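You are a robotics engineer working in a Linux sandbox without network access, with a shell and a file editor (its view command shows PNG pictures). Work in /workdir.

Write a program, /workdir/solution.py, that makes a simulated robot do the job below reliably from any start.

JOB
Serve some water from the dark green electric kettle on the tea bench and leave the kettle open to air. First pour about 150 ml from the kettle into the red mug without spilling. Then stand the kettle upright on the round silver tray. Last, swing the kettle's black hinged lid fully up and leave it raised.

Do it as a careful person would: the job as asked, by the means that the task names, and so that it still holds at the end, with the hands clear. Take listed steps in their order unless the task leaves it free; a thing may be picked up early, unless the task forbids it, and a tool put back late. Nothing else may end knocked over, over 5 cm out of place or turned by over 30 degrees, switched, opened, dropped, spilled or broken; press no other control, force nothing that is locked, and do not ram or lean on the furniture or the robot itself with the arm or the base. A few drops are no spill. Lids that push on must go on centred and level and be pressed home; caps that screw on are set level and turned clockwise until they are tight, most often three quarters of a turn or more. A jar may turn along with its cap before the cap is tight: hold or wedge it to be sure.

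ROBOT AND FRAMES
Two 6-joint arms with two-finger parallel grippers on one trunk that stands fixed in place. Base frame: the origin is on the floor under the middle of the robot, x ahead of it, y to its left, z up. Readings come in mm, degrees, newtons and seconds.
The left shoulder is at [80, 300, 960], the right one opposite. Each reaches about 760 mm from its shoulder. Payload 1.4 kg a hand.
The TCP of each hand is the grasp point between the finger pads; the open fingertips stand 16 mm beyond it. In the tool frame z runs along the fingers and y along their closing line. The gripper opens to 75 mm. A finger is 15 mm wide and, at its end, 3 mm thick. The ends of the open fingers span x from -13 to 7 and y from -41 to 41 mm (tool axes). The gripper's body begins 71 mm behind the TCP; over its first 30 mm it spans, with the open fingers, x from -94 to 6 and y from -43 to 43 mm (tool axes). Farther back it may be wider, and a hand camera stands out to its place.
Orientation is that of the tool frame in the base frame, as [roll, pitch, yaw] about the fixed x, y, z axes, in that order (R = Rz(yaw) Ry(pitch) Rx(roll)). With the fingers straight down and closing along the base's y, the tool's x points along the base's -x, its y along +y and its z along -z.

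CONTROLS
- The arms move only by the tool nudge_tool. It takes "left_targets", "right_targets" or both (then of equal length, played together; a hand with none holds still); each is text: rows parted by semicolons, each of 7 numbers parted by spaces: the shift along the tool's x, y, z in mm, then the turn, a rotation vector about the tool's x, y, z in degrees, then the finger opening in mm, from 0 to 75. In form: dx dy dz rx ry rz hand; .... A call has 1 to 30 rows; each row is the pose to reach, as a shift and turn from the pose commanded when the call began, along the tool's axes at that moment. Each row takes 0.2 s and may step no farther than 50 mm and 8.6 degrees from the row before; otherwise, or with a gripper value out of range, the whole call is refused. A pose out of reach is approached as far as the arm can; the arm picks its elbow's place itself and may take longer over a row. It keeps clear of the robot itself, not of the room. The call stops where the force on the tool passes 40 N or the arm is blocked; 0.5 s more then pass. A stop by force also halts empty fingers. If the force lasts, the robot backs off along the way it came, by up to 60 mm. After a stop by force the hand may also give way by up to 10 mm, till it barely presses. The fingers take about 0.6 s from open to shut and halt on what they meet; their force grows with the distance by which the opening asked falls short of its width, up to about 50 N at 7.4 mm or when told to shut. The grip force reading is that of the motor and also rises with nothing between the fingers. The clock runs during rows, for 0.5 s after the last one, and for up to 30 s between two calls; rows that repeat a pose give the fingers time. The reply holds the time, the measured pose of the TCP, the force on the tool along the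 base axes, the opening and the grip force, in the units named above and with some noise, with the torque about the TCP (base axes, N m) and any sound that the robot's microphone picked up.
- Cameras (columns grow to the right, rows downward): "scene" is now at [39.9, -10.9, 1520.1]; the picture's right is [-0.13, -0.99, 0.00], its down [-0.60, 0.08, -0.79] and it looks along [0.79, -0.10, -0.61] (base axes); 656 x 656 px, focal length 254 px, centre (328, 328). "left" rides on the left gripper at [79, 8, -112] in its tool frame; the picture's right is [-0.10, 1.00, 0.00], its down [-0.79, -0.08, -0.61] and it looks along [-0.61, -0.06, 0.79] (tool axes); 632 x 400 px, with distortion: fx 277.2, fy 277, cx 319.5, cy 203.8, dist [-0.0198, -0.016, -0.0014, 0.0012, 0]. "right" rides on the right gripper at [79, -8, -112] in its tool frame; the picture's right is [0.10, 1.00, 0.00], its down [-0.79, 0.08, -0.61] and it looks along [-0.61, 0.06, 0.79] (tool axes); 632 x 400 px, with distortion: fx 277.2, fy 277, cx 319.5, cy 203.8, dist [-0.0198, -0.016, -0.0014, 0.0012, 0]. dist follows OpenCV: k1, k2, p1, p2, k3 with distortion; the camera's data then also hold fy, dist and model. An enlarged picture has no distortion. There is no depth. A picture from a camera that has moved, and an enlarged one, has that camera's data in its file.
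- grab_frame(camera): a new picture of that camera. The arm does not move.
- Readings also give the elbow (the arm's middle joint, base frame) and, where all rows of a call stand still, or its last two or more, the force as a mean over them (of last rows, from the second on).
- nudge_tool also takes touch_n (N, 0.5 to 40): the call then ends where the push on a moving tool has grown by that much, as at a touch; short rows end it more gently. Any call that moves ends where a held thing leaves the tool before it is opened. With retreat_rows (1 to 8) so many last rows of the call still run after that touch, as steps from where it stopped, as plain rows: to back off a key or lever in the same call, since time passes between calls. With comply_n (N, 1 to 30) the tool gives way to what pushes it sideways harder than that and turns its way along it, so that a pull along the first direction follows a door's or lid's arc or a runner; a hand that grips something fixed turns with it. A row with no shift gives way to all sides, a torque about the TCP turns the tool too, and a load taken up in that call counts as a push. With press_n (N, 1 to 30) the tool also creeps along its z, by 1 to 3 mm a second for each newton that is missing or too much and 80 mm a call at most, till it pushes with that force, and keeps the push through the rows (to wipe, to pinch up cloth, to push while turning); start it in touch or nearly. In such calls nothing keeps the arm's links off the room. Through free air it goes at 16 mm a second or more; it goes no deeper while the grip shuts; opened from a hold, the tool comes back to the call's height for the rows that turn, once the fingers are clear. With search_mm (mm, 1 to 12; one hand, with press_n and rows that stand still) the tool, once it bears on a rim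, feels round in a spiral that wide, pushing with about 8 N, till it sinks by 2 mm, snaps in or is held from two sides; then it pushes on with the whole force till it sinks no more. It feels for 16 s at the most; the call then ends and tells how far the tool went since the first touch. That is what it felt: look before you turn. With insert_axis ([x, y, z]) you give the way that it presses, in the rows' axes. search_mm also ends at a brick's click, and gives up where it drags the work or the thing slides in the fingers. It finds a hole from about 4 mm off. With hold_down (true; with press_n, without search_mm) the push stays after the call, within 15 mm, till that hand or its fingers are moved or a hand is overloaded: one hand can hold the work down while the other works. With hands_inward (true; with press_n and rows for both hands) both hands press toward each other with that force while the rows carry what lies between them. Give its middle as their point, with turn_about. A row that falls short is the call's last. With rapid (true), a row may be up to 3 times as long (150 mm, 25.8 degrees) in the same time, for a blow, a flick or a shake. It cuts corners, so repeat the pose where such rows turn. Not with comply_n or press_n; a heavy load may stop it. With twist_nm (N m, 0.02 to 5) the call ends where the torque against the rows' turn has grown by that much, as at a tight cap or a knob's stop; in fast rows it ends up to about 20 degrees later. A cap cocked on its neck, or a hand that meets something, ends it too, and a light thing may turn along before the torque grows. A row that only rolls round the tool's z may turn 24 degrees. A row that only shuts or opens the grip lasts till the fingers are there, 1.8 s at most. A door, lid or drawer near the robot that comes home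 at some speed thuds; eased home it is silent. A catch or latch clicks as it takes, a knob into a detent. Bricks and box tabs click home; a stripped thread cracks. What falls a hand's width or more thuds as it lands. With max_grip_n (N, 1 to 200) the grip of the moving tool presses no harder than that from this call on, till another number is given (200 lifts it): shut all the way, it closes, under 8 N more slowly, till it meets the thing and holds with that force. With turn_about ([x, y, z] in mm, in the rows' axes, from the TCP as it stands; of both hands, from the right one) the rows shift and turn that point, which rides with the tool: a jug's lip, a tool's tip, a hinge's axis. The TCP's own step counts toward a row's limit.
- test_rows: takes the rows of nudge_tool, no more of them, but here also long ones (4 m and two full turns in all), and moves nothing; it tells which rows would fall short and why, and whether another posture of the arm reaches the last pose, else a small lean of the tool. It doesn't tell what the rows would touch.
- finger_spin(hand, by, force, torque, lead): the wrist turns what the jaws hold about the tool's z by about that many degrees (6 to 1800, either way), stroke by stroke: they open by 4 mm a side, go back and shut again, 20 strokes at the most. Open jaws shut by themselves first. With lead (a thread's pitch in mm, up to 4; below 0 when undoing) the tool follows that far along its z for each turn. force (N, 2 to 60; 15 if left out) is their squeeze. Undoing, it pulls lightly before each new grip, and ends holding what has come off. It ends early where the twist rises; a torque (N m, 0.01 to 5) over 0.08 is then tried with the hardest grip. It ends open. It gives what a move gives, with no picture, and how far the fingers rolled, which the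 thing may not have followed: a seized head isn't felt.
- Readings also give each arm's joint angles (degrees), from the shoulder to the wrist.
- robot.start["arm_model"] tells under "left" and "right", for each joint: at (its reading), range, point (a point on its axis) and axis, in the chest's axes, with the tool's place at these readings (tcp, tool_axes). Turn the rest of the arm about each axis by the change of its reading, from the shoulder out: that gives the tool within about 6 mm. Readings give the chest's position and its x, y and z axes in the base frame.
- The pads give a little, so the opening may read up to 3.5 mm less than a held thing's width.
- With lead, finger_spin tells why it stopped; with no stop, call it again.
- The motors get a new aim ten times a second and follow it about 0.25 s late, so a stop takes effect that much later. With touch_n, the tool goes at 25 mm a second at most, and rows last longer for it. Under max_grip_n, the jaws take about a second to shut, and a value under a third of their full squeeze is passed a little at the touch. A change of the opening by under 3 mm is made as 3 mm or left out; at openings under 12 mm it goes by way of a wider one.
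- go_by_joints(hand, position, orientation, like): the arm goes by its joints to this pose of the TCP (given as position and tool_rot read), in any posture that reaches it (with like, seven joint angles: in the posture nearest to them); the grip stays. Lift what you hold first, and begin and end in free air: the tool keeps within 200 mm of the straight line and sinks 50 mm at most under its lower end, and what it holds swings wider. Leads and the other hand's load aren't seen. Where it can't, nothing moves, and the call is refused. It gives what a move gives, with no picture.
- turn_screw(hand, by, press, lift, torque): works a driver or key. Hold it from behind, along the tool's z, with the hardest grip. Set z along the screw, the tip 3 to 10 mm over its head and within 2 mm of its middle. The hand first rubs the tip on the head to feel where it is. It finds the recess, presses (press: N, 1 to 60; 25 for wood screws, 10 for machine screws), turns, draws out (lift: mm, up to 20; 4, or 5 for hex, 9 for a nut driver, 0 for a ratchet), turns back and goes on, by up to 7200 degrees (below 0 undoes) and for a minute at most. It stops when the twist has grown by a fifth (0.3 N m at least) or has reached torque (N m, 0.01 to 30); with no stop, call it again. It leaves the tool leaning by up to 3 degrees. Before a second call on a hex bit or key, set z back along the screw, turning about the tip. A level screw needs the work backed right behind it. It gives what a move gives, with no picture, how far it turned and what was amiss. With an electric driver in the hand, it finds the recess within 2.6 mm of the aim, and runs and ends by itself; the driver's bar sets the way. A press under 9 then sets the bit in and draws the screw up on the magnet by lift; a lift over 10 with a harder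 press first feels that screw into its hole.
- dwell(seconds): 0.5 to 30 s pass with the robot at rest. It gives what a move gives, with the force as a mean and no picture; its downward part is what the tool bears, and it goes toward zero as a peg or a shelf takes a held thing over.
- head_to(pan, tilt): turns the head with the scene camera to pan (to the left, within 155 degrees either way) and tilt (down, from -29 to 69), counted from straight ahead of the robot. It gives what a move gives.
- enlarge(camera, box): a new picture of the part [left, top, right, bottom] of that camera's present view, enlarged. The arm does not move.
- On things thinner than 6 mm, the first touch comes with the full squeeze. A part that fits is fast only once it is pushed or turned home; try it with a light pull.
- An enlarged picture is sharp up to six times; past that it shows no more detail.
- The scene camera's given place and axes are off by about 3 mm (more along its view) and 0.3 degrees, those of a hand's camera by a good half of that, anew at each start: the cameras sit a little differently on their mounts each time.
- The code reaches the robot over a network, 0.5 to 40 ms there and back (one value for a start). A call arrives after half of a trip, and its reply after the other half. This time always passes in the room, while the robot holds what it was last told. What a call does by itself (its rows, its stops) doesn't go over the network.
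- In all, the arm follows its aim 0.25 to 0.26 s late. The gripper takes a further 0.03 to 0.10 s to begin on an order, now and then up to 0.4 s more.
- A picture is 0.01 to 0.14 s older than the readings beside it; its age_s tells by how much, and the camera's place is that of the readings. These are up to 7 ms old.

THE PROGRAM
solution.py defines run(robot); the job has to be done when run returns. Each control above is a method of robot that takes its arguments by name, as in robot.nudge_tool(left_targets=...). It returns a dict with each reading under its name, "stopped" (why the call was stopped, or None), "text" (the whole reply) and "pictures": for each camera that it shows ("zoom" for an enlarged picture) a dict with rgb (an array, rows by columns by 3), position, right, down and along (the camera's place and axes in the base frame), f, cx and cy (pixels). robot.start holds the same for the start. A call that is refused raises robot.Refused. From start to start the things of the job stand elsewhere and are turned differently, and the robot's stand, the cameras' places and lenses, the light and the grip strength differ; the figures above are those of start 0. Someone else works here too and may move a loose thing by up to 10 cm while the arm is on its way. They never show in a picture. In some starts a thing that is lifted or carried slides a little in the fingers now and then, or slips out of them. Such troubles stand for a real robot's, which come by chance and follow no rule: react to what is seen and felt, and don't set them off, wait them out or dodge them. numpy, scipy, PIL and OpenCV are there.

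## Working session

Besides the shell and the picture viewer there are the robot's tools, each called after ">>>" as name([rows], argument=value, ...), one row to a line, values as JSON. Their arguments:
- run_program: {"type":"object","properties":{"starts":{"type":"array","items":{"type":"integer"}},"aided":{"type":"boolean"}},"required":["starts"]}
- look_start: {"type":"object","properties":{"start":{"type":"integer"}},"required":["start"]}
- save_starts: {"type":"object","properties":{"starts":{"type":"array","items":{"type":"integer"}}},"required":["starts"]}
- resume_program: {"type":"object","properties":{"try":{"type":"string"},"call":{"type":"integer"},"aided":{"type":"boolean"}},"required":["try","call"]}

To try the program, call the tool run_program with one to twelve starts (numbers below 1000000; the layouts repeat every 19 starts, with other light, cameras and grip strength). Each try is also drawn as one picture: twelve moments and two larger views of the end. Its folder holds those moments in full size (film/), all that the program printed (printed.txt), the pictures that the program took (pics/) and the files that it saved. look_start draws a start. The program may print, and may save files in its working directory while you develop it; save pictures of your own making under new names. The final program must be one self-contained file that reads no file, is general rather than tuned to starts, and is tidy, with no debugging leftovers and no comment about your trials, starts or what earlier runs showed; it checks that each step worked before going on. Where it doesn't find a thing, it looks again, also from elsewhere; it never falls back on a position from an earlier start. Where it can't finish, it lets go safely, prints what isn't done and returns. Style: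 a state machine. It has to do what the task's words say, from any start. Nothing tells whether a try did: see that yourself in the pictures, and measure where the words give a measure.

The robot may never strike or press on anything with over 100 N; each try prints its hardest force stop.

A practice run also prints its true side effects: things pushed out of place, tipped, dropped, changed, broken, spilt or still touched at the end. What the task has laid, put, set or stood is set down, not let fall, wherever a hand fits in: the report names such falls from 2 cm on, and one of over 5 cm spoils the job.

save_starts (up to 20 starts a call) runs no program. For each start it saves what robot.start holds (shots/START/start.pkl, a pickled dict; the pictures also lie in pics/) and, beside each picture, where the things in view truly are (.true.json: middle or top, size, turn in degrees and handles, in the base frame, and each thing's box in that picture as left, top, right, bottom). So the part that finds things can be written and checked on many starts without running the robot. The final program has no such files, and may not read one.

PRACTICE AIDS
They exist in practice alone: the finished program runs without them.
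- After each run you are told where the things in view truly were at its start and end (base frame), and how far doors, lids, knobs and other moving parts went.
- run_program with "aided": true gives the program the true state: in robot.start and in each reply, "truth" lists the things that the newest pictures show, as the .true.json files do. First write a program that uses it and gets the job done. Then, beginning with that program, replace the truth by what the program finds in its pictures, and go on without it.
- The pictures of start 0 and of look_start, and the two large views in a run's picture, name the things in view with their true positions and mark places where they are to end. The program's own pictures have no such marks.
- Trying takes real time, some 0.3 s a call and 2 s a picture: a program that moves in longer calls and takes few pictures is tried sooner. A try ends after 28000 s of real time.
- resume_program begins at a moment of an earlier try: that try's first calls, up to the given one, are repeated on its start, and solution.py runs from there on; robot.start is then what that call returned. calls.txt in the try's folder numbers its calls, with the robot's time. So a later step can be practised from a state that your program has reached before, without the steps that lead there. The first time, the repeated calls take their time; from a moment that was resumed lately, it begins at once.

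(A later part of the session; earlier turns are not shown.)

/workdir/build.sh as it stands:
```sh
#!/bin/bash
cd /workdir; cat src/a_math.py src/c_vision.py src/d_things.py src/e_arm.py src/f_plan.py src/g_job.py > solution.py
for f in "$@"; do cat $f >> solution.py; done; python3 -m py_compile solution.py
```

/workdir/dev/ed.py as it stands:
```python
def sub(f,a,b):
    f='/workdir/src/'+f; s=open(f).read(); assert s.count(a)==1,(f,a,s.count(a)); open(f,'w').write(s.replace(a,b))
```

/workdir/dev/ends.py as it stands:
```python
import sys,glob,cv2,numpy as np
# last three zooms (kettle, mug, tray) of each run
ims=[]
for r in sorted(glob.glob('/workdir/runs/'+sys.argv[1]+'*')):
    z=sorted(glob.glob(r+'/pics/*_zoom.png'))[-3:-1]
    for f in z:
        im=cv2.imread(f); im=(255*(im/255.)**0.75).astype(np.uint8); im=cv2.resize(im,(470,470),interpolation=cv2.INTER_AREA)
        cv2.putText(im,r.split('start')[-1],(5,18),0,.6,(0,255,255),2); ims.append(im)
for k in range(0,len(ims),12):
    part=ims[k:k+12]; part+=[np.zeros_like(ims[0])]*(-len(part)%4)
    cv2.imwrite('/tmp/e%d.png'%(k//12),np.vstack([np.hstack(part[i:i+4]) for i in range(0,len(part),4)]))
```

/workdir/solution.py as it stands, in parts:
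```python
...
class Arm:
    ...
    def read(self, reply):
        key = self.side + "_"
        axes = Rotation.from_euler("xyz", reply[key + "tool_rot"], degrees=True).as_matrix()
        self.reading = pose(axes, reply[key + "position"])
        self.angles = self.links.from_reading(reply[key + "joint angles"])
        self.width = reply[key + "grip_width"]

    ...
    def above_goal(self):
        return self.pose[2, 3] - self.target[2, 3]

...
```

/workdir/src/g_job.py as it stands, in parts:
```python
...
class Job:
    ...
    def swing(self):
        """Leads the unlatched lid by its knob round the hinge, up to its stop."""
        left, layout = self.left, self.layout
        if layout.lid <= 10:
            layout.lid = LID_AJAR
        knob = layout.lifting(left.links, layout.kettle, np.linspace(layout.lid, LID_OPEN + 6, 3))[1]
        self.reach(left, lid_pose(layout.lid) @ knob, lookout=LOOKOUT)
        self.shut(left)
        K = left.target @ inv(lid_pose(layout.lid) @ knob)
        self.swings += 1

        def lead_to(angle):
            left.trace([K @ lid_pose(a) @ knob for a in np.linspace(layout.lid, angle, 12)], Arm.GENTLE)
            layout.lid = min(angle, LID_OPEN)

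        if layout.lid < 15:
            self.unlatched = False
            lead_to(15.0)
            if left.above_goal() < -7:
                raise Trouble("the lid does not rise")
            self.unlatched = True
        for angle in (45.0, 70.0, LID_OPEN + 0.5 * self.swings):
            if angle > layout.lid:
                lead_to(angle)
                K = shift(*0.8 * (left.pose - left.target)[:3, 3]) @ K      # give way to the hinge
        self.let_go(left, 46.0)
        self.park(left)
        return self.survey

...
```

```bash
cd /workdir && python3 - <<'EOF'
exec(open('dev/ed.py').read())
sub('g_job.py','left.above_goal() < -7','left.above_goal() < -5')
EOF
./build.sh; awk 'length>120' solution.py; wc -l solution.py; python3 -m pyflakes solution.py 2>/dev/null; cp -r src src_056; cp solution.py final_056.py; sed -n 1,210p solution.py
```

```text
1535 solution.py
"""Pours 150 ml from the green kettle into the red mug, stands the kettle on the tray, and raises its lid.

The head camera finds the things by fitting their outlines, and each hand is lined up by its own camera before it
grips. The right hand carries and pours while the left camera watches the spout and the water in the mug. Then the
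right hand holds the kettle down while the left one frees the lid, and the left one swings the lid up.
"""
import itertools
import math
from contextlib import suppress
from functools import partial

import cv2
import numpy as np
from scipy.optimize import least_squares
from scipy.spatial.distance import cdist
from scipy.spatial.transform import Rotation

# ---------------------------------------------------------------- geometry (mm, degrees, newtons)

UP = np.array([0.0, 0.0, 1.0])
NOTHING = np.zeros((0, 4))


def rot(axis, degrees):
    x, y, z = np.asarray(axis, float) / np.linalg.norm(axis)
    cross = np.array([[0, -z, y], [z, 0, -x], [-y, x, 0]])
    angle = math.radians(degrees)
    return np.eye(3) + math.sin(angle) * cross + (1 - math.cos(angle)) * cross @ cross


def rotvec(R):
    return np.degrees(Rotation.from_matrix(R).as_rotvec())


def pose(R, p):
    T = np.eye(4)
    T[:3, :3], T[:3, 3] = R, p
    return T


def shift(x=0.0, y=0.0, z=0.0):
    return pose(np.eye(3), [x, y, z])


def inv(T):
    return pose(T[:3, :3].T, -T[:3, :3].T @ T[:3, 3])


def apply(T, points):
    return np.asarray(points, float) @ T[:3, :3].T + T[:3, 3]


def heading(degrees):
    return np.array([math.cos(math.radians(degrees)), math.sin(math.radians(degrees)), 0.0])


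def bearing(v):
    return math.degrees(math.atan2(v[1], v[0]))


def wrap(degrees):
    return (degrees + 180.0) % 360.0 - 180.0


def standing(p, yaw):
    return pose(rot(UP, yaw), p)


def lean(T):
    return math.degrees(math.acos(min(1.0, max(-1.0, T[2, 2]))))


def blend(A, B, s):
    turn = Rotation.from_matrix(A[:3, :3].T @ B[:3, :3]).as_rotvec()
    return pose(A[:3, :3] @ Rotation.from_rotvec(turn * s).as_matrix(), A[:3, 3] * (1 - s) + B[:3, 3] * s)


def gap(A, B):
    cosine = (np.trace(A[:3, :3].T @ B[:3, :3]) - 1) / 2
    return np.linalg.norm(A[:3, 3] - B[:3, 3]), math.degrees(math.acos(min(1.0, max(-1.0, cosine))))


def between(A, B, step=15.0, turn=4.0):
    """Poses from just after A up to B."""
    far, angle = gap(A, B)
    n = max(1, math.ceil(far / step), math.ceil(angle / turn))
    return [blend(A, B, (i + 1) / n) for i in range(n)]


def placed(T, balls):
    """Balls, as rows of centre and radius, moved by T."""
    return np.column_stack([apply(T, balls[:, :3]), balls[:, 3]])


def room(A, B):
    """The least gap between two sets of balls."""
    return (cdist(A[:, :3], B[:, :3]) - A[:, 3:] - B[:, 3]).min()


def sight_gaps(eye, points, balls):
    """The gap that each point's line of sight leaves to the nearest ball."""
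    sight, centres = points - eye, balls[:, :3] - eye
    s = np.clip(sight @ centres.T / (sight ** 2).sum(1, keepdims=True), 0, 1)
    return (np.linalg.norm(s[..., None] * sight[:, None] - centres, axis=2) - balls[:, 3]).min(1, initial=np.inf)


def hand_axes(yaw, pitch):
    """Tool axes with the fingers along the heading yaw, pitched down, and closing horizontally."""
    return rot(UP, yaw) @ rot([0, 1, 0], pitch + 90)


class Linkage:
    """One arm's kinematics. Joints: bearing, shoulder, elbow, wrist pitch, wrist yaw, roll."""

    ROOT, UPPER, FORE, BEND, LINK, HAND, OFFSET = 20.0, 264.0, 252.3, 13.76, 74.0, 166.3, 44.0
    LOW = np.array([-148.0, -88, 2, -88, -88, -118])
    HIGH = np.array([148.0, 118, 175, 88, 88, 118])
    STIFFNESS = np.array([80.0, 80, 80, 10, 10, 10])      # N m per radian
    FINGER = np.array([[0.0, 1, 10, 9], [-4, 4, -5, 13], [-9, 8, -23, 18], [-14, 12, -43, 24], [-55, 0, -52, 32]])
    PALM = np.array([[-15.0, 40, -74, 26], [-15, -40, -74, 26], [-18, 0, -82, 38], [-62, 0, -85, 48],
                     [-44, 0, -130, 42], [-44, 0, -172, 42], [-85, 0, -166, 42]])
    CAMERA = np.array([[42.0, 0, -110, 22], [74, 0, -118, 24], [97, 0, -127, 19]])

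    def __init__(self, side):
        self.sign = 1.0 if side == "left" else -1.0
        self.base = np.array([60.0, 300.0 * self.sign, 960.0])

    def from_reading(self, a):
        return np.array([-self.sign * a[0], a[1], a[3], a[4], self.sign * (a[5] - 90), -self.sign * a[6]])

    def chain(self, q):
        """A point on each joint's axis, each axis, and the tool's pose."""
        out, left = heading(q[0]), heading(q[0] + 90)

        def along(a):
            return out * math.sin(math.radians(a)) + UP * math.cos(math.radians(a))

        shoulder = self.base + self.ROOT * out
        elbow = shoulder + self.UPPER * along(q[1])
        fore = elbow + self.FORE * along(q[1] + q[2] - self.BEND)
        link, under = along(q[1] + q[2] + q[3]), along(q[1] + q[2] + q[3] + 90)
        wrist = fore + self.LINK * link
        c, s = math.cos(math.radians(q[4])), math.sin(math.radians(q[4]))
        z, side = c * link + s * left, c * left - s * link
        c, s = math.cos(math.radians(q[5])), math.sin(math.radians(q[5]))
        x, y = c * under + s * side, c * side - s * under
        tool = pose(np.column_stack([x, y, z]), wrist + self.HAND * z + self.OFFSET * x)
        origins = np.array([self.base, shoulder, elbow, fore, wrist, wrist])
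        return origins, np.array([UP, left, left, left, -under, z]), tool

    def tool(self, q):
        return self.chain(q)[2]

    def wrist(self, T):
        """The way from the arm's root to its wrist, for a tool pose."""
        return apply(T, [-self.OFFSET, 0, -self.HAND]) - self.base

    def solve(self, T):
        """The joints for a tool pose, or None where it is too far."""
        x, z, w = T[:3, 0], T[:3, 2], self.wrist(T)
        out, left = heading(bearing(w)), heading(bearing(w) + 90)
        sine = max(-1.0, min(1.0, z @ left))
        a = math.atan2(z @ out, z[2])
        if a < -math.pi / 2:
            a += 2 * math.pi
        link, under = out * math.sin(a) + UP * math.cos(a), out * math.cos(a) - UP * math.sin(a)
        side = math.sqrt(1 - sine * sine) * left - sine * link
        r, h = w @ out - self.ROOT - self.LINK * math.sin(a), w[2] - self.LINK * math.cos(a)
        c = (r * r + h * h - self.UPPER ** 2 - self.FORE ** 2) / (2 * self.UPPER * self.FORE)
        if abs(c) > 1:
            return None
        e = math.acos(c)
        shoulder = math.degrees(math.atan2(r, h) - math.atan2(self.FORE * math.sin(e), self.UPPER + self.FORE * c))
        elbow = math.degrees(e) + self.BEND
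        return np.array([bearing(w), shoulder, elbow, math.degrees(a) - shoulder - elbow,
                         math.degrees(math.asin(sine)), math.degrees(math.atan2(x @ side, x @ under))])

    def margin(self, q):
        """Degrees left to the nearest joint limit or to the stretched elbow."""
        if q is None:
            return -99.0
        return float(min((q - self.LOW).min(), (self.HIGH - q).min(), q[2] - self.BEND - 12))

    def offset(self, q, force, point, couple=(0, 0, 0)):
        """How far beyond q the soft joints must aim for the tool to exert a force at its point, and a couple."""
        origins, axes, tool = self.chain(q)
        torque = ((np.cross(apply(tool, point) - origins, force) / 1000 + couple) * axes).sum(1)
        return np.degrees(torque / self.STIFFNESS)

    def balls(self, q, opening):
        """The arm as balls; the camera's come last."""
        origins, _, tool = self.chain(q)
        finger = self.FINGER + [0, opening / 2, 0, 0]
        s = np.linspace(0, 1, 6)[:, None]
        shoulder, elbow, fore = origins[1:4]
        links = np.vstack([shoulder + s[3:] * (elbow - shoulder), elbow + s[1:] * (fore - elbow)])
        return np.vstack([np.column_stack([links, np.full(len(links), 42.0)]),
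                          placed(tool, np.vstack([finger, finger * [1, -1, 1, 1], self.PALM, self.CAMERA]))])

    def arc(self, A, B):
        """Poses from A to B that swing about the arm's root and so keep the wrist's attitude."""
        a, b = (standing(self.base, bearing(self.wrist(T))) for T in (A, B))
        shares = np.linspace(0, 1, len(between(A, B)) + 1)[1:]
        return [blend(a, b, s) @ blend(inv(a) @ A, inv(b) @ B, s) for s in shares]

# ---------------------------------------------------------------- fitting outlines to pictures

GREEN, RED, EDGE = range(3)     # what marks an outline: green inside it, red inside it, or any contrast
ENOUGH = 0.62                   # the share of a thing's outline that has to be found
```

>>> run_program(starts=[260,261,262,263,264,265,266,267,268,269], aided=false)

```text
start 260: the program ran to its end; ended at 303 s after 178 calls; force stops 0; side effects: none; picture: runs/056_start260/film.png
truly, at the start (base frame, mm): kettle middle [550.0, 149.0, 1018.0], turned -90.0 degrees; mug middle [499.0, -343.0, 969.0], turned -150.0 degrees; serving tray top [426.0, -117.0, 922.0], turned -1.0 degrees; kettle lid middle [551.0, 177.0, 1119.0], turned to -0.0 degrees (shut 0.0, open 82.0); kettle switch middle [453.0, 125.0, 942.0], turned to -0.0 degrees (shut 0.0, open 14.0); saucer middle [670.0, 280.0, 928.0], turned -115.0 degrees; spoons drawer middle [528.0, 121.0, 764.0], slid to 0.0 (shut 0.0, open 336.0); serving tray middle [426.0, -117.0, 930.0], turned -1.0 degrees; tokens drawer middle [528.0, -330.0, 764.0], slid to 0.0 (shut 0.0, open 336.0); tea glass middle [660.0, -380.0, 966.0], turned 150.0 degrees
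truly, at the end (base frame, mm): kettle middle [419.0, -148.0, 1022.0], turned -106.0 degrees; mug middle [499.0, -343.0, 969.0], turned -150.0 degrees; serving tray top [426.0, -117.0, 922.0], turned -1.0 degrees; kettle lid middle [414.0, -169.0, 1180.0], turned to 81.9 degrees (shut 0.0, open 82.0); kettle switch middle [320.0, -144.0, 946.0], turned to 0.0 degrees (shut 0.0, open 14.0)
truly, parts that move: kettle lid turns from 0 (shut) to 82 (open) degrees: -0 at the start, -0 to 82 on the way, 81.9 at the end; kettle switch turns from 0 (shut) to 14 (open) degrees: -0 at the start, -0 to -0 on the way, 0 at the end; spoons drawer slides from 0 (shut) to 336 (open) mm: 0 at the start, 0 to 0 on the way, 0 at the end; tokens drawer slides from 0 (shut) to 336 (open) mm: 0 at the start, 0 to 0 on the way, 0 at the end; coffee plate dial turns from 0 (shut) to 160 (open) degrees: 0 at the start, 0 to 0 on the way, 0 at the end; coffee plunger slides from 0 (shut) to 12 (open) mm: -0 at the start, -0 to -0 on the way, -0 at the end; sugar plunger slides from 0 (shut) to 12 (open) mm: -0 at the start, -0 to -0 on the way, -0 at the end
Done: about 147 ml poured.

start 261: the program ran to its end; ended at 415 s after 240 calls; force stops 0; side effects: none; picture: runs/056_start261/film.png
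truly, at the start (base frame, mm): kettle middle [432.0, 187.0, 1018.0], turned -95.0 degrees; mug middle [411.0, -333.0, 969.0], turned -108.0 degrees; serving tray top [422.0, -88.0, 922.0], turned 5.0 degrees; kettle lid middle [435.0, 215.0, 1119.0], turned to -0.0 degrees (shut 0.0, open 82.0); kettle switch middle [334.0, 171.0, 942.0], turned to -0.0 degrees (shut 0.0, open 14.0); saucer middle [620.0, 280.0, 928.0], turned -115.0 degrees; tokens drawer middle [478.0, -330.0, 764.0], slid to 0.0 (shut 0.0, open 336.0); tea glass middle [610.0, -380.0, 966.0], turned 150.0 degrees; spoons drawer middle [478.0, 121.0, 764.0], slid to 0.0 (shut 0.0, open 336.0); gas knob middle [637.0, 610.0, 962.0], turned to 0.0 degrees (shut 0.0, open 160.0); serving tray middle [422.0, -88.0, 930.0], turned 5.0 degrees; coffee pot middle [693.0, 388.0, 972.0], turned -65.0 degrees
truly, at the end (base frame, mm): kettle middle [417.0, -115.0, 1022.0], turned -100.0 degrees; mug middle [411.0, -333.0, 969.0], turned -108.0 degrees; serving tray top [422.0, -88.0, 922.0], turned 5.0 degrees; kettle lid middle [414.0, -136.0, 1180.0], turned to 81.8 degrees (shut 0.0, open 82.0); kettle switch middle [318.0, -122.0, 946.0], turned to 0.0 degrees (shut 0.0, open 14.0); tea glass middle [610.0, -380.0, 966.0], turned 150.0 degrees
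truly, parts that move: kettle lid turns from 0 (shut) to 82 (open) degrees: -0 at the start, -0 to 82 on the way, 81.8 at the end; kettle switch turns from 0 (shut) to 14 (open) degrees: -0 at the start, -0 to -0 on the way, 0 at the end; tokens drawer slides from 0 (shut) to 336 (open) mm: 0 at the start, 0 to 0 on the way, 0 at the end; spoons drawer slides from 0 (shut) to 336 (open) mm: 0 at the start, 0 to 0 on the way, 0 at the end; gas knob turns from 0 (shut) to 160 (open) degrees: 0 at the start, 0 to 0 on the way, 0 at the end; coffee plate dial turns from 0 (shut) to 160 (open) degrees: 0 at the start, 0 to 0 on the way, 0 at the end; coffee plunger slides from 0 (shut) to 12 (open) mm: -0 at the start, -0 to -0 on the way, -0 at the end; sugar plunger slides from 0 (shut) to 12 (open) mm: -0 at the start, -0 to -0 on the way, -0 at the end
Done: about 150 ml poured.

start 262: the program ran to its end; ended at 354 s after 210 calls; force stops 0; side effects: none; picture: runs/056_start262/film.png
truly, at the start (base frame, mm): kettle middle [453.0, 153.0, 1018.0], turned -178.0 degrees; mug middle [507.0, -266.0, 969.0], turned 60.0 degrees; serving tray top [550.0, -60.0, 922.0], turned 0.0 degrees; kettle lid middle [481.0, 153.0, 1119.0], turned to -0.0 degrees (shut 0.0, open 82.0); kettle switch middle [425.0, 248.0, 942.0], turned to -0.0 degrees (shut 0.0, open 14.0); saucer middle [670.0, 280.0, 928.0], turned -115.0 degrees; spoons drawer middle [528.0, 121.0, 764.0], slid to 0.0 (shut 0.0, open 336.0); tokens drawer middle [528.0, -330.0, 764.0], slid to 0.0 (shut 0.0, open 336.0); tea glass middle [660.0, -380.0, 966.0], turned 150.0 degrees; serving tray middle [550.0, -60.0, 930.0], turned 0.0 degrees
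truly, at the end (base frame, mm): kettle middle [535.0, -81.0, 1022.0], turned -116.0 degrees; mug middle [507.0, -266.0, 969.0], turned 60.0 degrees; kettle lid middle [526.0, -101.0, 1180.0], turned to 81.9 degrees (shut 0.0, open 82.0)
truly, parts that move: kettle lid turns from 0 (shut) to 82 (open) degrees: -0 at the start, -0 to 82 on the way, 81.9 at the end; kettle switch turns from 0 (shut) to 14 (open) degrees: -0 at the start, -0 to -0 on the way, 0 at the end; spoons drawer slides from 0 (shut) to 336 (open) mm: 0 at the start, 0 to 0 on the way, 0 at the end; tokens drawer slides from 0 (shut) to 336 (open) mm: 0 at the start, 0 to 0 on the way, 0 at the end; sugar plunger slides from 0 (shut) to 12 (open) mm: -0 at the start, -0 to -0 on the way, -0 at the end; coffee plunger slides from 0 (shut) to 12 (open) mm: -0 at the start, -0 to -0 on the way, -0 at the end; tea plunger slides from 0 (shut) to 12 (open) mm: -0 at the start, -0 to -0 on the way, -0 at the end
Done: about 147 ml poured.

start 263: the program ran to its end; ended at 318 s after 186 calls; force stops 0; side effects: none; picture: runs/056_start263/film.png
truly, at the start (base frame, mm): kettle middle [550.0, 149.0, 1018.0], turned -90.0 degrees; mug middle [531.0, -296.0, 969.0], turned 67.0 degrees; serving tray top [550.0, -60.0, 922.0], turned 0.0 degrees; kettle lid middle [551.0, 177.0, 1119.0], turned to -0.0 degrees (shut 0.0, open 82.0); kettle switch middle [453.0, 125.0, 942.0], turned to -0.0 degrees (shut 0.0, open 14.0); saucer middle [670.0, 280.0, 928.0], turned -115.0 degrees; spoons drawer middle [528.0, 121.0, 764.0], slid to 0.0 (shut 0.0, open 336.0); tokens drawer middle [528.0, -330.0, 764.0], slid to 0.0 (shut 0.0, open 336.0); tea glass middle [660.0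, -380.0, 966.0], turned 150.0 degrees; serving tray middle [550.0, -60.0, 930.0], turned 0.0 degrees
truly, at the end (base frame, mm): kettle middle [529.0, -89.0, 1022.0], turned -114.0 degrees; mug middle [531.0, -296.0, 969.0], turned 67.0 degrees; serving tray top [550.0, -60.0, 922.0], turned 0.0 degrees; kettle lid middle [520.0, -109.0, 1180.0], turned to 81.8 degrees (shut 0.0, open 82.0)
truly, parts that move: kettle lid turns from 0 (shut) to 82 (open) degrees: -0 at the start, -0 to 82 on the way, 81.8 at the end; kettle switch turns from 0 (shut) to 14 (open) degrees: -0 at the start, -0 to -0 on the way, 0 at the end; spoons drawer slides from 0 (shut) to 336 (open) mm: 0 at the start, 0 to 0 on the way, 0 at the end; tokens drawer slides from 0 (shut) to 336 (open) mm: 0 at the start, 0 to 0 on the way, 0 at the end; coffee plate dial turns from 0 (shut) to 160 (open) degrees: 0 at the start, 0 to 0 on the way, 0 at the end; coffee plunger slides from 0 (shut) to 12 (open) mm: -0 at the start, -0 to -0 on the way, -0 at the end; sugar plunger slides from 0 (shut) to 12 (open) mm: -0 at the start, -0 to -0 on the way, -0 at the end; tea plunger slides from 0 (shut) to 12 (open) mm: -0 at the start, -0 to -0 on the way, -0 at the end
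Done: about 150 ml poured.

start 264: the program ran to its end; ended at 390 s after 243 calls; force stops 0; side effects: none; picture: runs/056_start264/film.png
truly, at the start (base frame, mm): kettle middle [407.0, 226.0, 1018.0], turned 169.0 degrees; mug middle [473.0, -260.0, 969.0], turned 104.0 degrees; serving tray top [500.0, -60.0, 922.0], turned 0.0 degrees; kettle lid middle [435.0, 220.0, 1119.0], turned to -0.0 degrees (shut 0.0, open 82.0); kettle switch middle [403.0, 326.0, 942.0], turned to -0.0 degrees (shut 0.0, open 14.0); saucer middle [620.0, 280.0, 928.0], turned -115.0 degrees; tokens drawer middle [478.0, -330.0, 764.0], slid to 0.0 (shut 0.0, open 336.0); tea glass middle [610.0, -380.0, 966.0], turned 150.0 degrees; spoons drawer middle [478.0, 121.0, 764.0], slid to 0.0 (shut 0.0, open 336.0); gas knob middle [637.0, 610.0, 962.0], turned to 0.0 degrees (shut 0.0, open 160.0); coffee pot middle [693.0, 388.0, 972.0], turned -65.0 degrees
truly, at the end (base frame, mm): kettle middle [486.0, -91.0, 1022.0], turned -106.0 degrees; mug middle [473.0, -260.0, 969.0], turned 104.0 degrees; serving tray top [500.0, -60.0, 922.0], turned 0.0 degrees; kettle lid middle [480.0, -112.0, 1180.0], turned to 81.9 degrees (shut 0.0, open 82.0)
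truly, parts that move: kettle lid turns from 0 (shut) to 82 (open) degrees: -0 at the start, -0 to 82 on the way, 81.9 at the end; kettle switch turns from 0 (shut) to 14 (open) degrees: -0 at the start, -0 to -0 on the way, 0 at the end; tokens drawer slides from 0 (shut) to 336 (open) mm: 0 at the start, 0 to 0 on the way, 0 at the end; spoons drawer slides from 0 (shut) to 336 (open) mm: 0 at the start, 0 to 0 on the way, 0 at the end; gas knob turns from 0 (shut) to 160 (open) degrees: 0 at the start, 0 to 0 on the way, 0 at the end; tea plunger slides from 0 (shut) to 12 (open) mm: -0 at the start, -0 to -0 on the way, -0 at the end; sugar plunger slides from 0 (shut) to 12 (open) mm: -0 at the start, -0 to -0 on the way, -0 at the end; coffee plate dial turns from 0 (shut) to 160 (open) degrees: 0 at the start, 0 to 0 on the way, 0 at the end
Done: about 142 ml poured.

start 265: the program ran to its end; ended at 401 s after 248 calls; force stops 0; side effects: none; picture: runs/056_start265/film.png
truly, at the start (base frame, mm): kettle middle [539.0, 240.0, 1018.0], turned 164.0 degrees; mug middle [575.0, -323.0, 969.0], turned -8.0 degrees; serving tray top [597.0, -14.0, 922.0], turned 171.0 degrees; kettle lid middle [566.0, 231.0, 1119.0], turned to -0.0 degrees (shut 0.0, open 82.0); kettle switch middle [542.0, 339.0, 942.0], turned to -0.0 degrees (shut 0.0, open 14.0); tokens drawer middle [628.0, -330.0, 764.0], slid to 0.0 (shut 0.0, open 336.0); spoons drawer middle [628.0, 121.0, 764.0], slid to 0.0 (shut 0.0, open 336.0); serving tray middle [597.0, -14.0, 930.0], turned 171.0 degrees; saucer middle [770.0, 280.0, 928.0], turned -115.0 degrees
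truly, at the end (base frame, mm): kettle middle [582.0, -40.0, 1022.0], turned -117.0 degrees; mug middle [575.0, -323.0, 969.0], turned -8.0 degrees; kettle lid middle [572.0, -59.0, 1180.0], turned to 82.0 degrees (shut 0.0, open 82.0)
truly, parts that move: kettle lid turns from 0 (shut) to 82 (open) degrees: -0 at the start, -0 to 82 on the way, 82 at the end; kettle switch turns from 0 (shut) to 14 (open) degrees: -0 at the start, -0 to -0 on the way, 0 at the end; tokens drawer slides from 0 (shut) to 336 (open) mm: 0 at the start, 0 to 0 on the way, 0 at the end; spoons drawer slides from 0 (shut) to 336 (open) mm: 0 at the start, 0 to 0 on the way, 0 at the end; coffee plate dial turns from 0 (shut) to 160 (open) degrees: 0 at the start, 0 to 0 on the way, 0 at the end; coffee plunger slides from 0 (shut) to 12 (open) mm: -0 at the start, -0 to -0 on the way, -0 at the end; sugar plunger slides from 0 (shut) to 12 (open) mm: -0 at the start, -0 to -0 on the way, -0 at the end
Done: about 158 ml poured.

start 266: the program ran to its end; ended at 350 s after 214 calls; force stops 0; side effects: none; picture: runs/056_start266/film.png
truly, at the start (base frame, mm): kettle middle [564.0, 151.0, 1018.0], turned -174.0 degrees; mug middle [613.0, -351.0, 969.0], turned 30.0 degrees; serving tray top [531.0, -153.0, 922.0], turned 94.0 degrees; kettle lid middle [592.0, 153.0, 1119.0], turned to -0.0 degrees (shut 0.0, open 82.0); kettle switch middle [531.0, 245.0, 942.0], turned to -0.0 degrees (shut 0.0, open 14.0); serving tray middle [531.0, -153.0, 930.0], turned 94.0 degrees; tokens drawer middle [628.0, -430.0, 764.0], slid to 0.0 (shut 0.0, open 336.0); spoons drawer middle [628.0, 21.0, 764.0], slid to 0.0 (shut 0.0, open 336.0)
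truly, at the end (base frame, mm): kettle middle [505.0, -181.0, 1022.0], turned -120.0 degrees; mug middle [613.0, -351.0, 969.0], turned 30.0 degrees; kettle lid middle [494.0, -200.0, 1180.0], turned to 81.7 degrees (shut 0.0, open 82.0); kettle switch middle [409.0, -153.0, 946.0], turned to 0.0 degrees (shut 0.0, open 14.0)
truly, parts that move: kettle lid turns from 0 (shut) to 82 (open) degrees: -0 at the start, -0 to 81.8 on the way, 81.7 at the end; kettle switch turns from 0 (shut) to 14 (open) degrees: -0 at the start, -0 to -0 on the way, 0 at the end; tokens drawer slides from 0 (shut) to 336 (open) mm: 0 at the start, 0 to 0 on the way, 0 at the end; spoons drawer slides from 0 (shut) to 336 (open) mm: 0 at the start, 0 to 0 on the way, 0 at the end; gas knob turns from 0 (shut) to 160 (open) degrees: 0 at the start, 0 to 0 on the way, 0 at the end
Done: about 149 ml poured.

start 267: the program ran to its end; ended at 322 s after 195 calls; force stops 0; side effects: none; picture: runs/056_start267/film.png
truly, at the start (base frame, mm): kettle middle [550.0, 149.0, 1018.0], turned -90.0 degrees; mug middle [531.0, -308.0, 969.0], turned 104.0 degrees; serving tray top [550.0, -60.0, 922.0], turned 0.0 degrees; kettle lid middle [551.0, 177.0, 1119.0], turned to -0.0 degrees (shut 0.0, open 82.0); kettle switch middle [453.0, 125.0, 942.0], turned to -0.0 degrees (shut 0.0, open 14.0); saucer middle [670.0, 280.0, 928.0], turned -115.0 degrees; spoons drawer middle [528.0, 121.0, 764.0], slid to 0.0 (shut 0.0, open 336.0); tokens drawer middle [528.0, -330.0, 764.0], slid to 0.0 (shut 0.0, open 336.0); tea glass middle [660.0, -380.0, 966.0], turned 150.0 degrees; serving tray middle [550.0, -60.0, 930.0], turned 0.0 degrees
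truly, at the end (base frame, mm): kettle middle [532.0, -85.0, 1022.0], turned -120.0 degrees; mug middle [531.0, -308.0, 969.0], turned 104.0 degrees; serving tray top [550.0, -60.0, 922.0], turned 0.0 degrees; kettle lid middle [522.0, -104.0, 1180.0], turned to 81.7 degrees (shut 0.0, open 82.0)
truly, parts that move: kettle lid turns from 0 (shut) to 82 (open) degrees: -0 at the start, -0 to 81.9 on the way, 81.7 at the end; kettle switch turns from 0 (shut) to 14 (open) degrees: -0 at the start, -0 to -0 on the way, 0 at the end; spoons drawer slides from 0 (shut) to 336 (open) mm: 0 at the start, 0 to 0 on the way, 0 at the end; tokens drawer slides from 0 (shut) to 336 (open) mm: 0 at the start, 0 to 0 on the way, 0 at the end; coffee plate dial turns from 0 (shut) to 160 (open) degrees: 0 at the start, 0 to 0 on the way, 0 at the end; coffee plunger slides from 0 (shut) to 12 (open) mm: -0 at the start, -0 to -0 on the way, -0 at the end; sugar plunger slides from 0 (shut) to 12 (open) mm: -0 at the start, -0 to -0 on the way, -0 at the end; tea plunger slides from 0 (shut) to 12 (open) mm: -0 at the start, -0 to -0 on the way, -0 at the end
Done: about 142 ml poured.

start 268: the program ran to its end; ended at 320 s after 188 calls; force stops 0; side effects: none; picture: runs/056_start268/film.png
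truly, at the start (base frame, mm): kettle middle [568.0, 227.0, 1018.0], turned -88.0 degrees; mug middle [620.0, -337.0, 969.0], turned -106.0 degrees; serving tray top [572.0, -102.0, 922.0], turned 88.0 degrees; kettle lid middle [568.0, 255.0, 1119.0], turned to -0.0 degrees (shut 0.0, open 82.0); kettle switch middle [472.0, 200.0, 942.0], turned to -0.0 degrees (shut 0.0, open 14.0); serving tray middle [572.0, -102.0, 930.0], turned 88.0 degrees; tokens drawer middle [628.0, -330.0, 764.0], slid to 0.0 (shut 0.0, open 336.0); spoons drawer middle [628.0, 121.0, 764.0], slid to 0.0 (shut 0.0, open 336.0)
truly, at the end (base frame, mm): kettle middle [541.0, -131.0, 1022.0], turned -126.0 degrees; mug middle [620.0, -337.0, 969.0], turned -106.0 degrees; kettle lid middle [529.0, -149.0, 1180.0], turned to 82.0 degrees (shut 0.0, open 82.0)
truly, parts that move: kettle lid turns from 0 (shut) to 82 (open) degrees: -0 at the start, -0 to 82 on the way, 82 at the end; kettle switch turns from 0 (shut) to 14 (open) degrees: -0 at the start, -0 to -0 on the way, 0 at the end; tokens drawer slides from 0 (shut) to 336 (open) mm: 0 at the start, 0 to 0 on the way, 0 at the end; spoons drawer slides from 0 (shut) to 336 (open) mm: 0 at the start, 0 to 0 on the way, 0 at the end; coffee plate dial turns from 0 (shut) to 160 (open) degrees: 0 at the start, 0 to 0 on the way, 0 at the end
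Done: about 150 ml poured.

start 269: the program ran to its end; ended at 389 s after 236 calls; force stops 0; side effects: none; picture: runs/056_start269/film.png
truly, at the start (base frame, mm): kettle middle [595.0, 215.0, 1018.0], turned -179.0 degrees; mug middle [638.0, -206.0, 969.0], turned -165.0 degrees; serving tray top [611.0, -8.0, 922.0], turned 88.0 degrees; kettle lid middle [623.0, 214.0, 1119.0], turned to -0.0 degrees (shut 0.0, open 82.0); kettle switch middle [569.0, 311.0, 942.0], turned to -0.0 degrees (shut 0.0, open 14.0); tokens drawer middle [628.0, -230.0, 764.0], slid to 0.0 (shut 0.0, open 336.0); spoons drawer middle [628.0, 221.0, 764.0], slid to 0.0 (shut 0.0, open 336.0); serving tray middle [611.0, -8.0, 930.0], turned 88.0 degrees
truly, at the end (base frame, mm): kettle middle [607.0, -35.0, 1022.0], turned -119.0 degrees; mug middle [638.0, -206.0, 969.0], turned -165.0 degrees; serving tray top [611.0, -8.0, 922.0], turned 88.0 degrees; kettle lid middle [597.0, -55.0, 1180.0], turned to 81.8 degrees (shut 0.0, open 82.0)
truly, parts that move: kettle lid turns from 0 (shut) to 82 (open) degrees: -0 at the start, -0 to 81.8 on the way, 81.8 at the end; kettle switch turns from 0 (shut) to 14 (open) degrees: -0 at the start, -0 to -0 on the way, 0 at the end; tokens drawer slides from 0 (shut) to 336 (open) mm: 0 at the start, 0 to 0 on the way, 0 at the end; spoons drawer slides from 0 (shut) to 336 (open) mm: 0 at the start, 0 to 0 on the way, 0 at the end; mill crank turns from 0 (shut) to 360 (open) degrees: -0 at the start, -0 to -0 on the way, -0 at the end; sugar plunger slides from 0 (shut) to 12 (open) mm: -0 at the start, -0 to -0 on the way, -0 at the end; tea plunger slides from 0 (shut) to 12 (open) mm: -0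 at the start, -0 to -0 on the way, -0 at the end; coffee plunger slides from 0 (shut) to 12 (open) mm: -0 at the start, -0 to -0 on the way, -0 at the end
Done: about 145 ml poured.
```

```bash
cd /workdir; python3 dev/ends.py 056; python3 dev/lev.py 056; cat dev/lev.py | head -40
```

```text
260 head view (least, most): [156. 156.] | Done: about 147 ml poured.
261 head view (least, most): [ 0. 86.] | Done: about 150 ml poured.
262 head view (least, most): [154. 154.] | Done: about 147 ml poured.
263 head view (least, most): [154. 154.] | Done: about 150 ml poured.
264 head view (least, most): [150. 150.] | Done: about 142 ml poured.
265 head view (least, most): [  0. 144.] | Done: about 158 ml poured.
266 head view (least, most): [  0. 160.] | Done: about 149 ml poured.
267 head view (least, most): [149. 149.] | Done: about 142 ml poured.
268 head view (least, most): [  0. 164.] | Done: about 150 ml poured.
269 head view (least, most): [151. 151.] | Done: about 145 ml poured.
import sys; A=sys.argv[1:]; sys.argv=['x']
exec(open('/workdir/dev/vlib.py').read())
for r in sorted(glob.glob('/workdir/runs/'+A[0]+'*')):
    f=sorted(glob.glob(r+'/pics/*_zoom.png'))[-2][:-4]; v=View(loadpic(f),NONE)
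    P=patches(v,RED,BENCH+45,1500,14000)
    if not P: print(r[-3:],'no mug'); continue
    mug=best_fit(v,mug_model,around(shift(*P[0][:2],BENCH),15),spread([20,20,6],[0.3,0.3,0.01]),0.5)
    print(r.split('start')[-1],'head view (least, most):',None if mug is None else np.round(water_in(v,mug)),'|',open(r+'/printed.txt').read().strip().splitlines()[-1])
```

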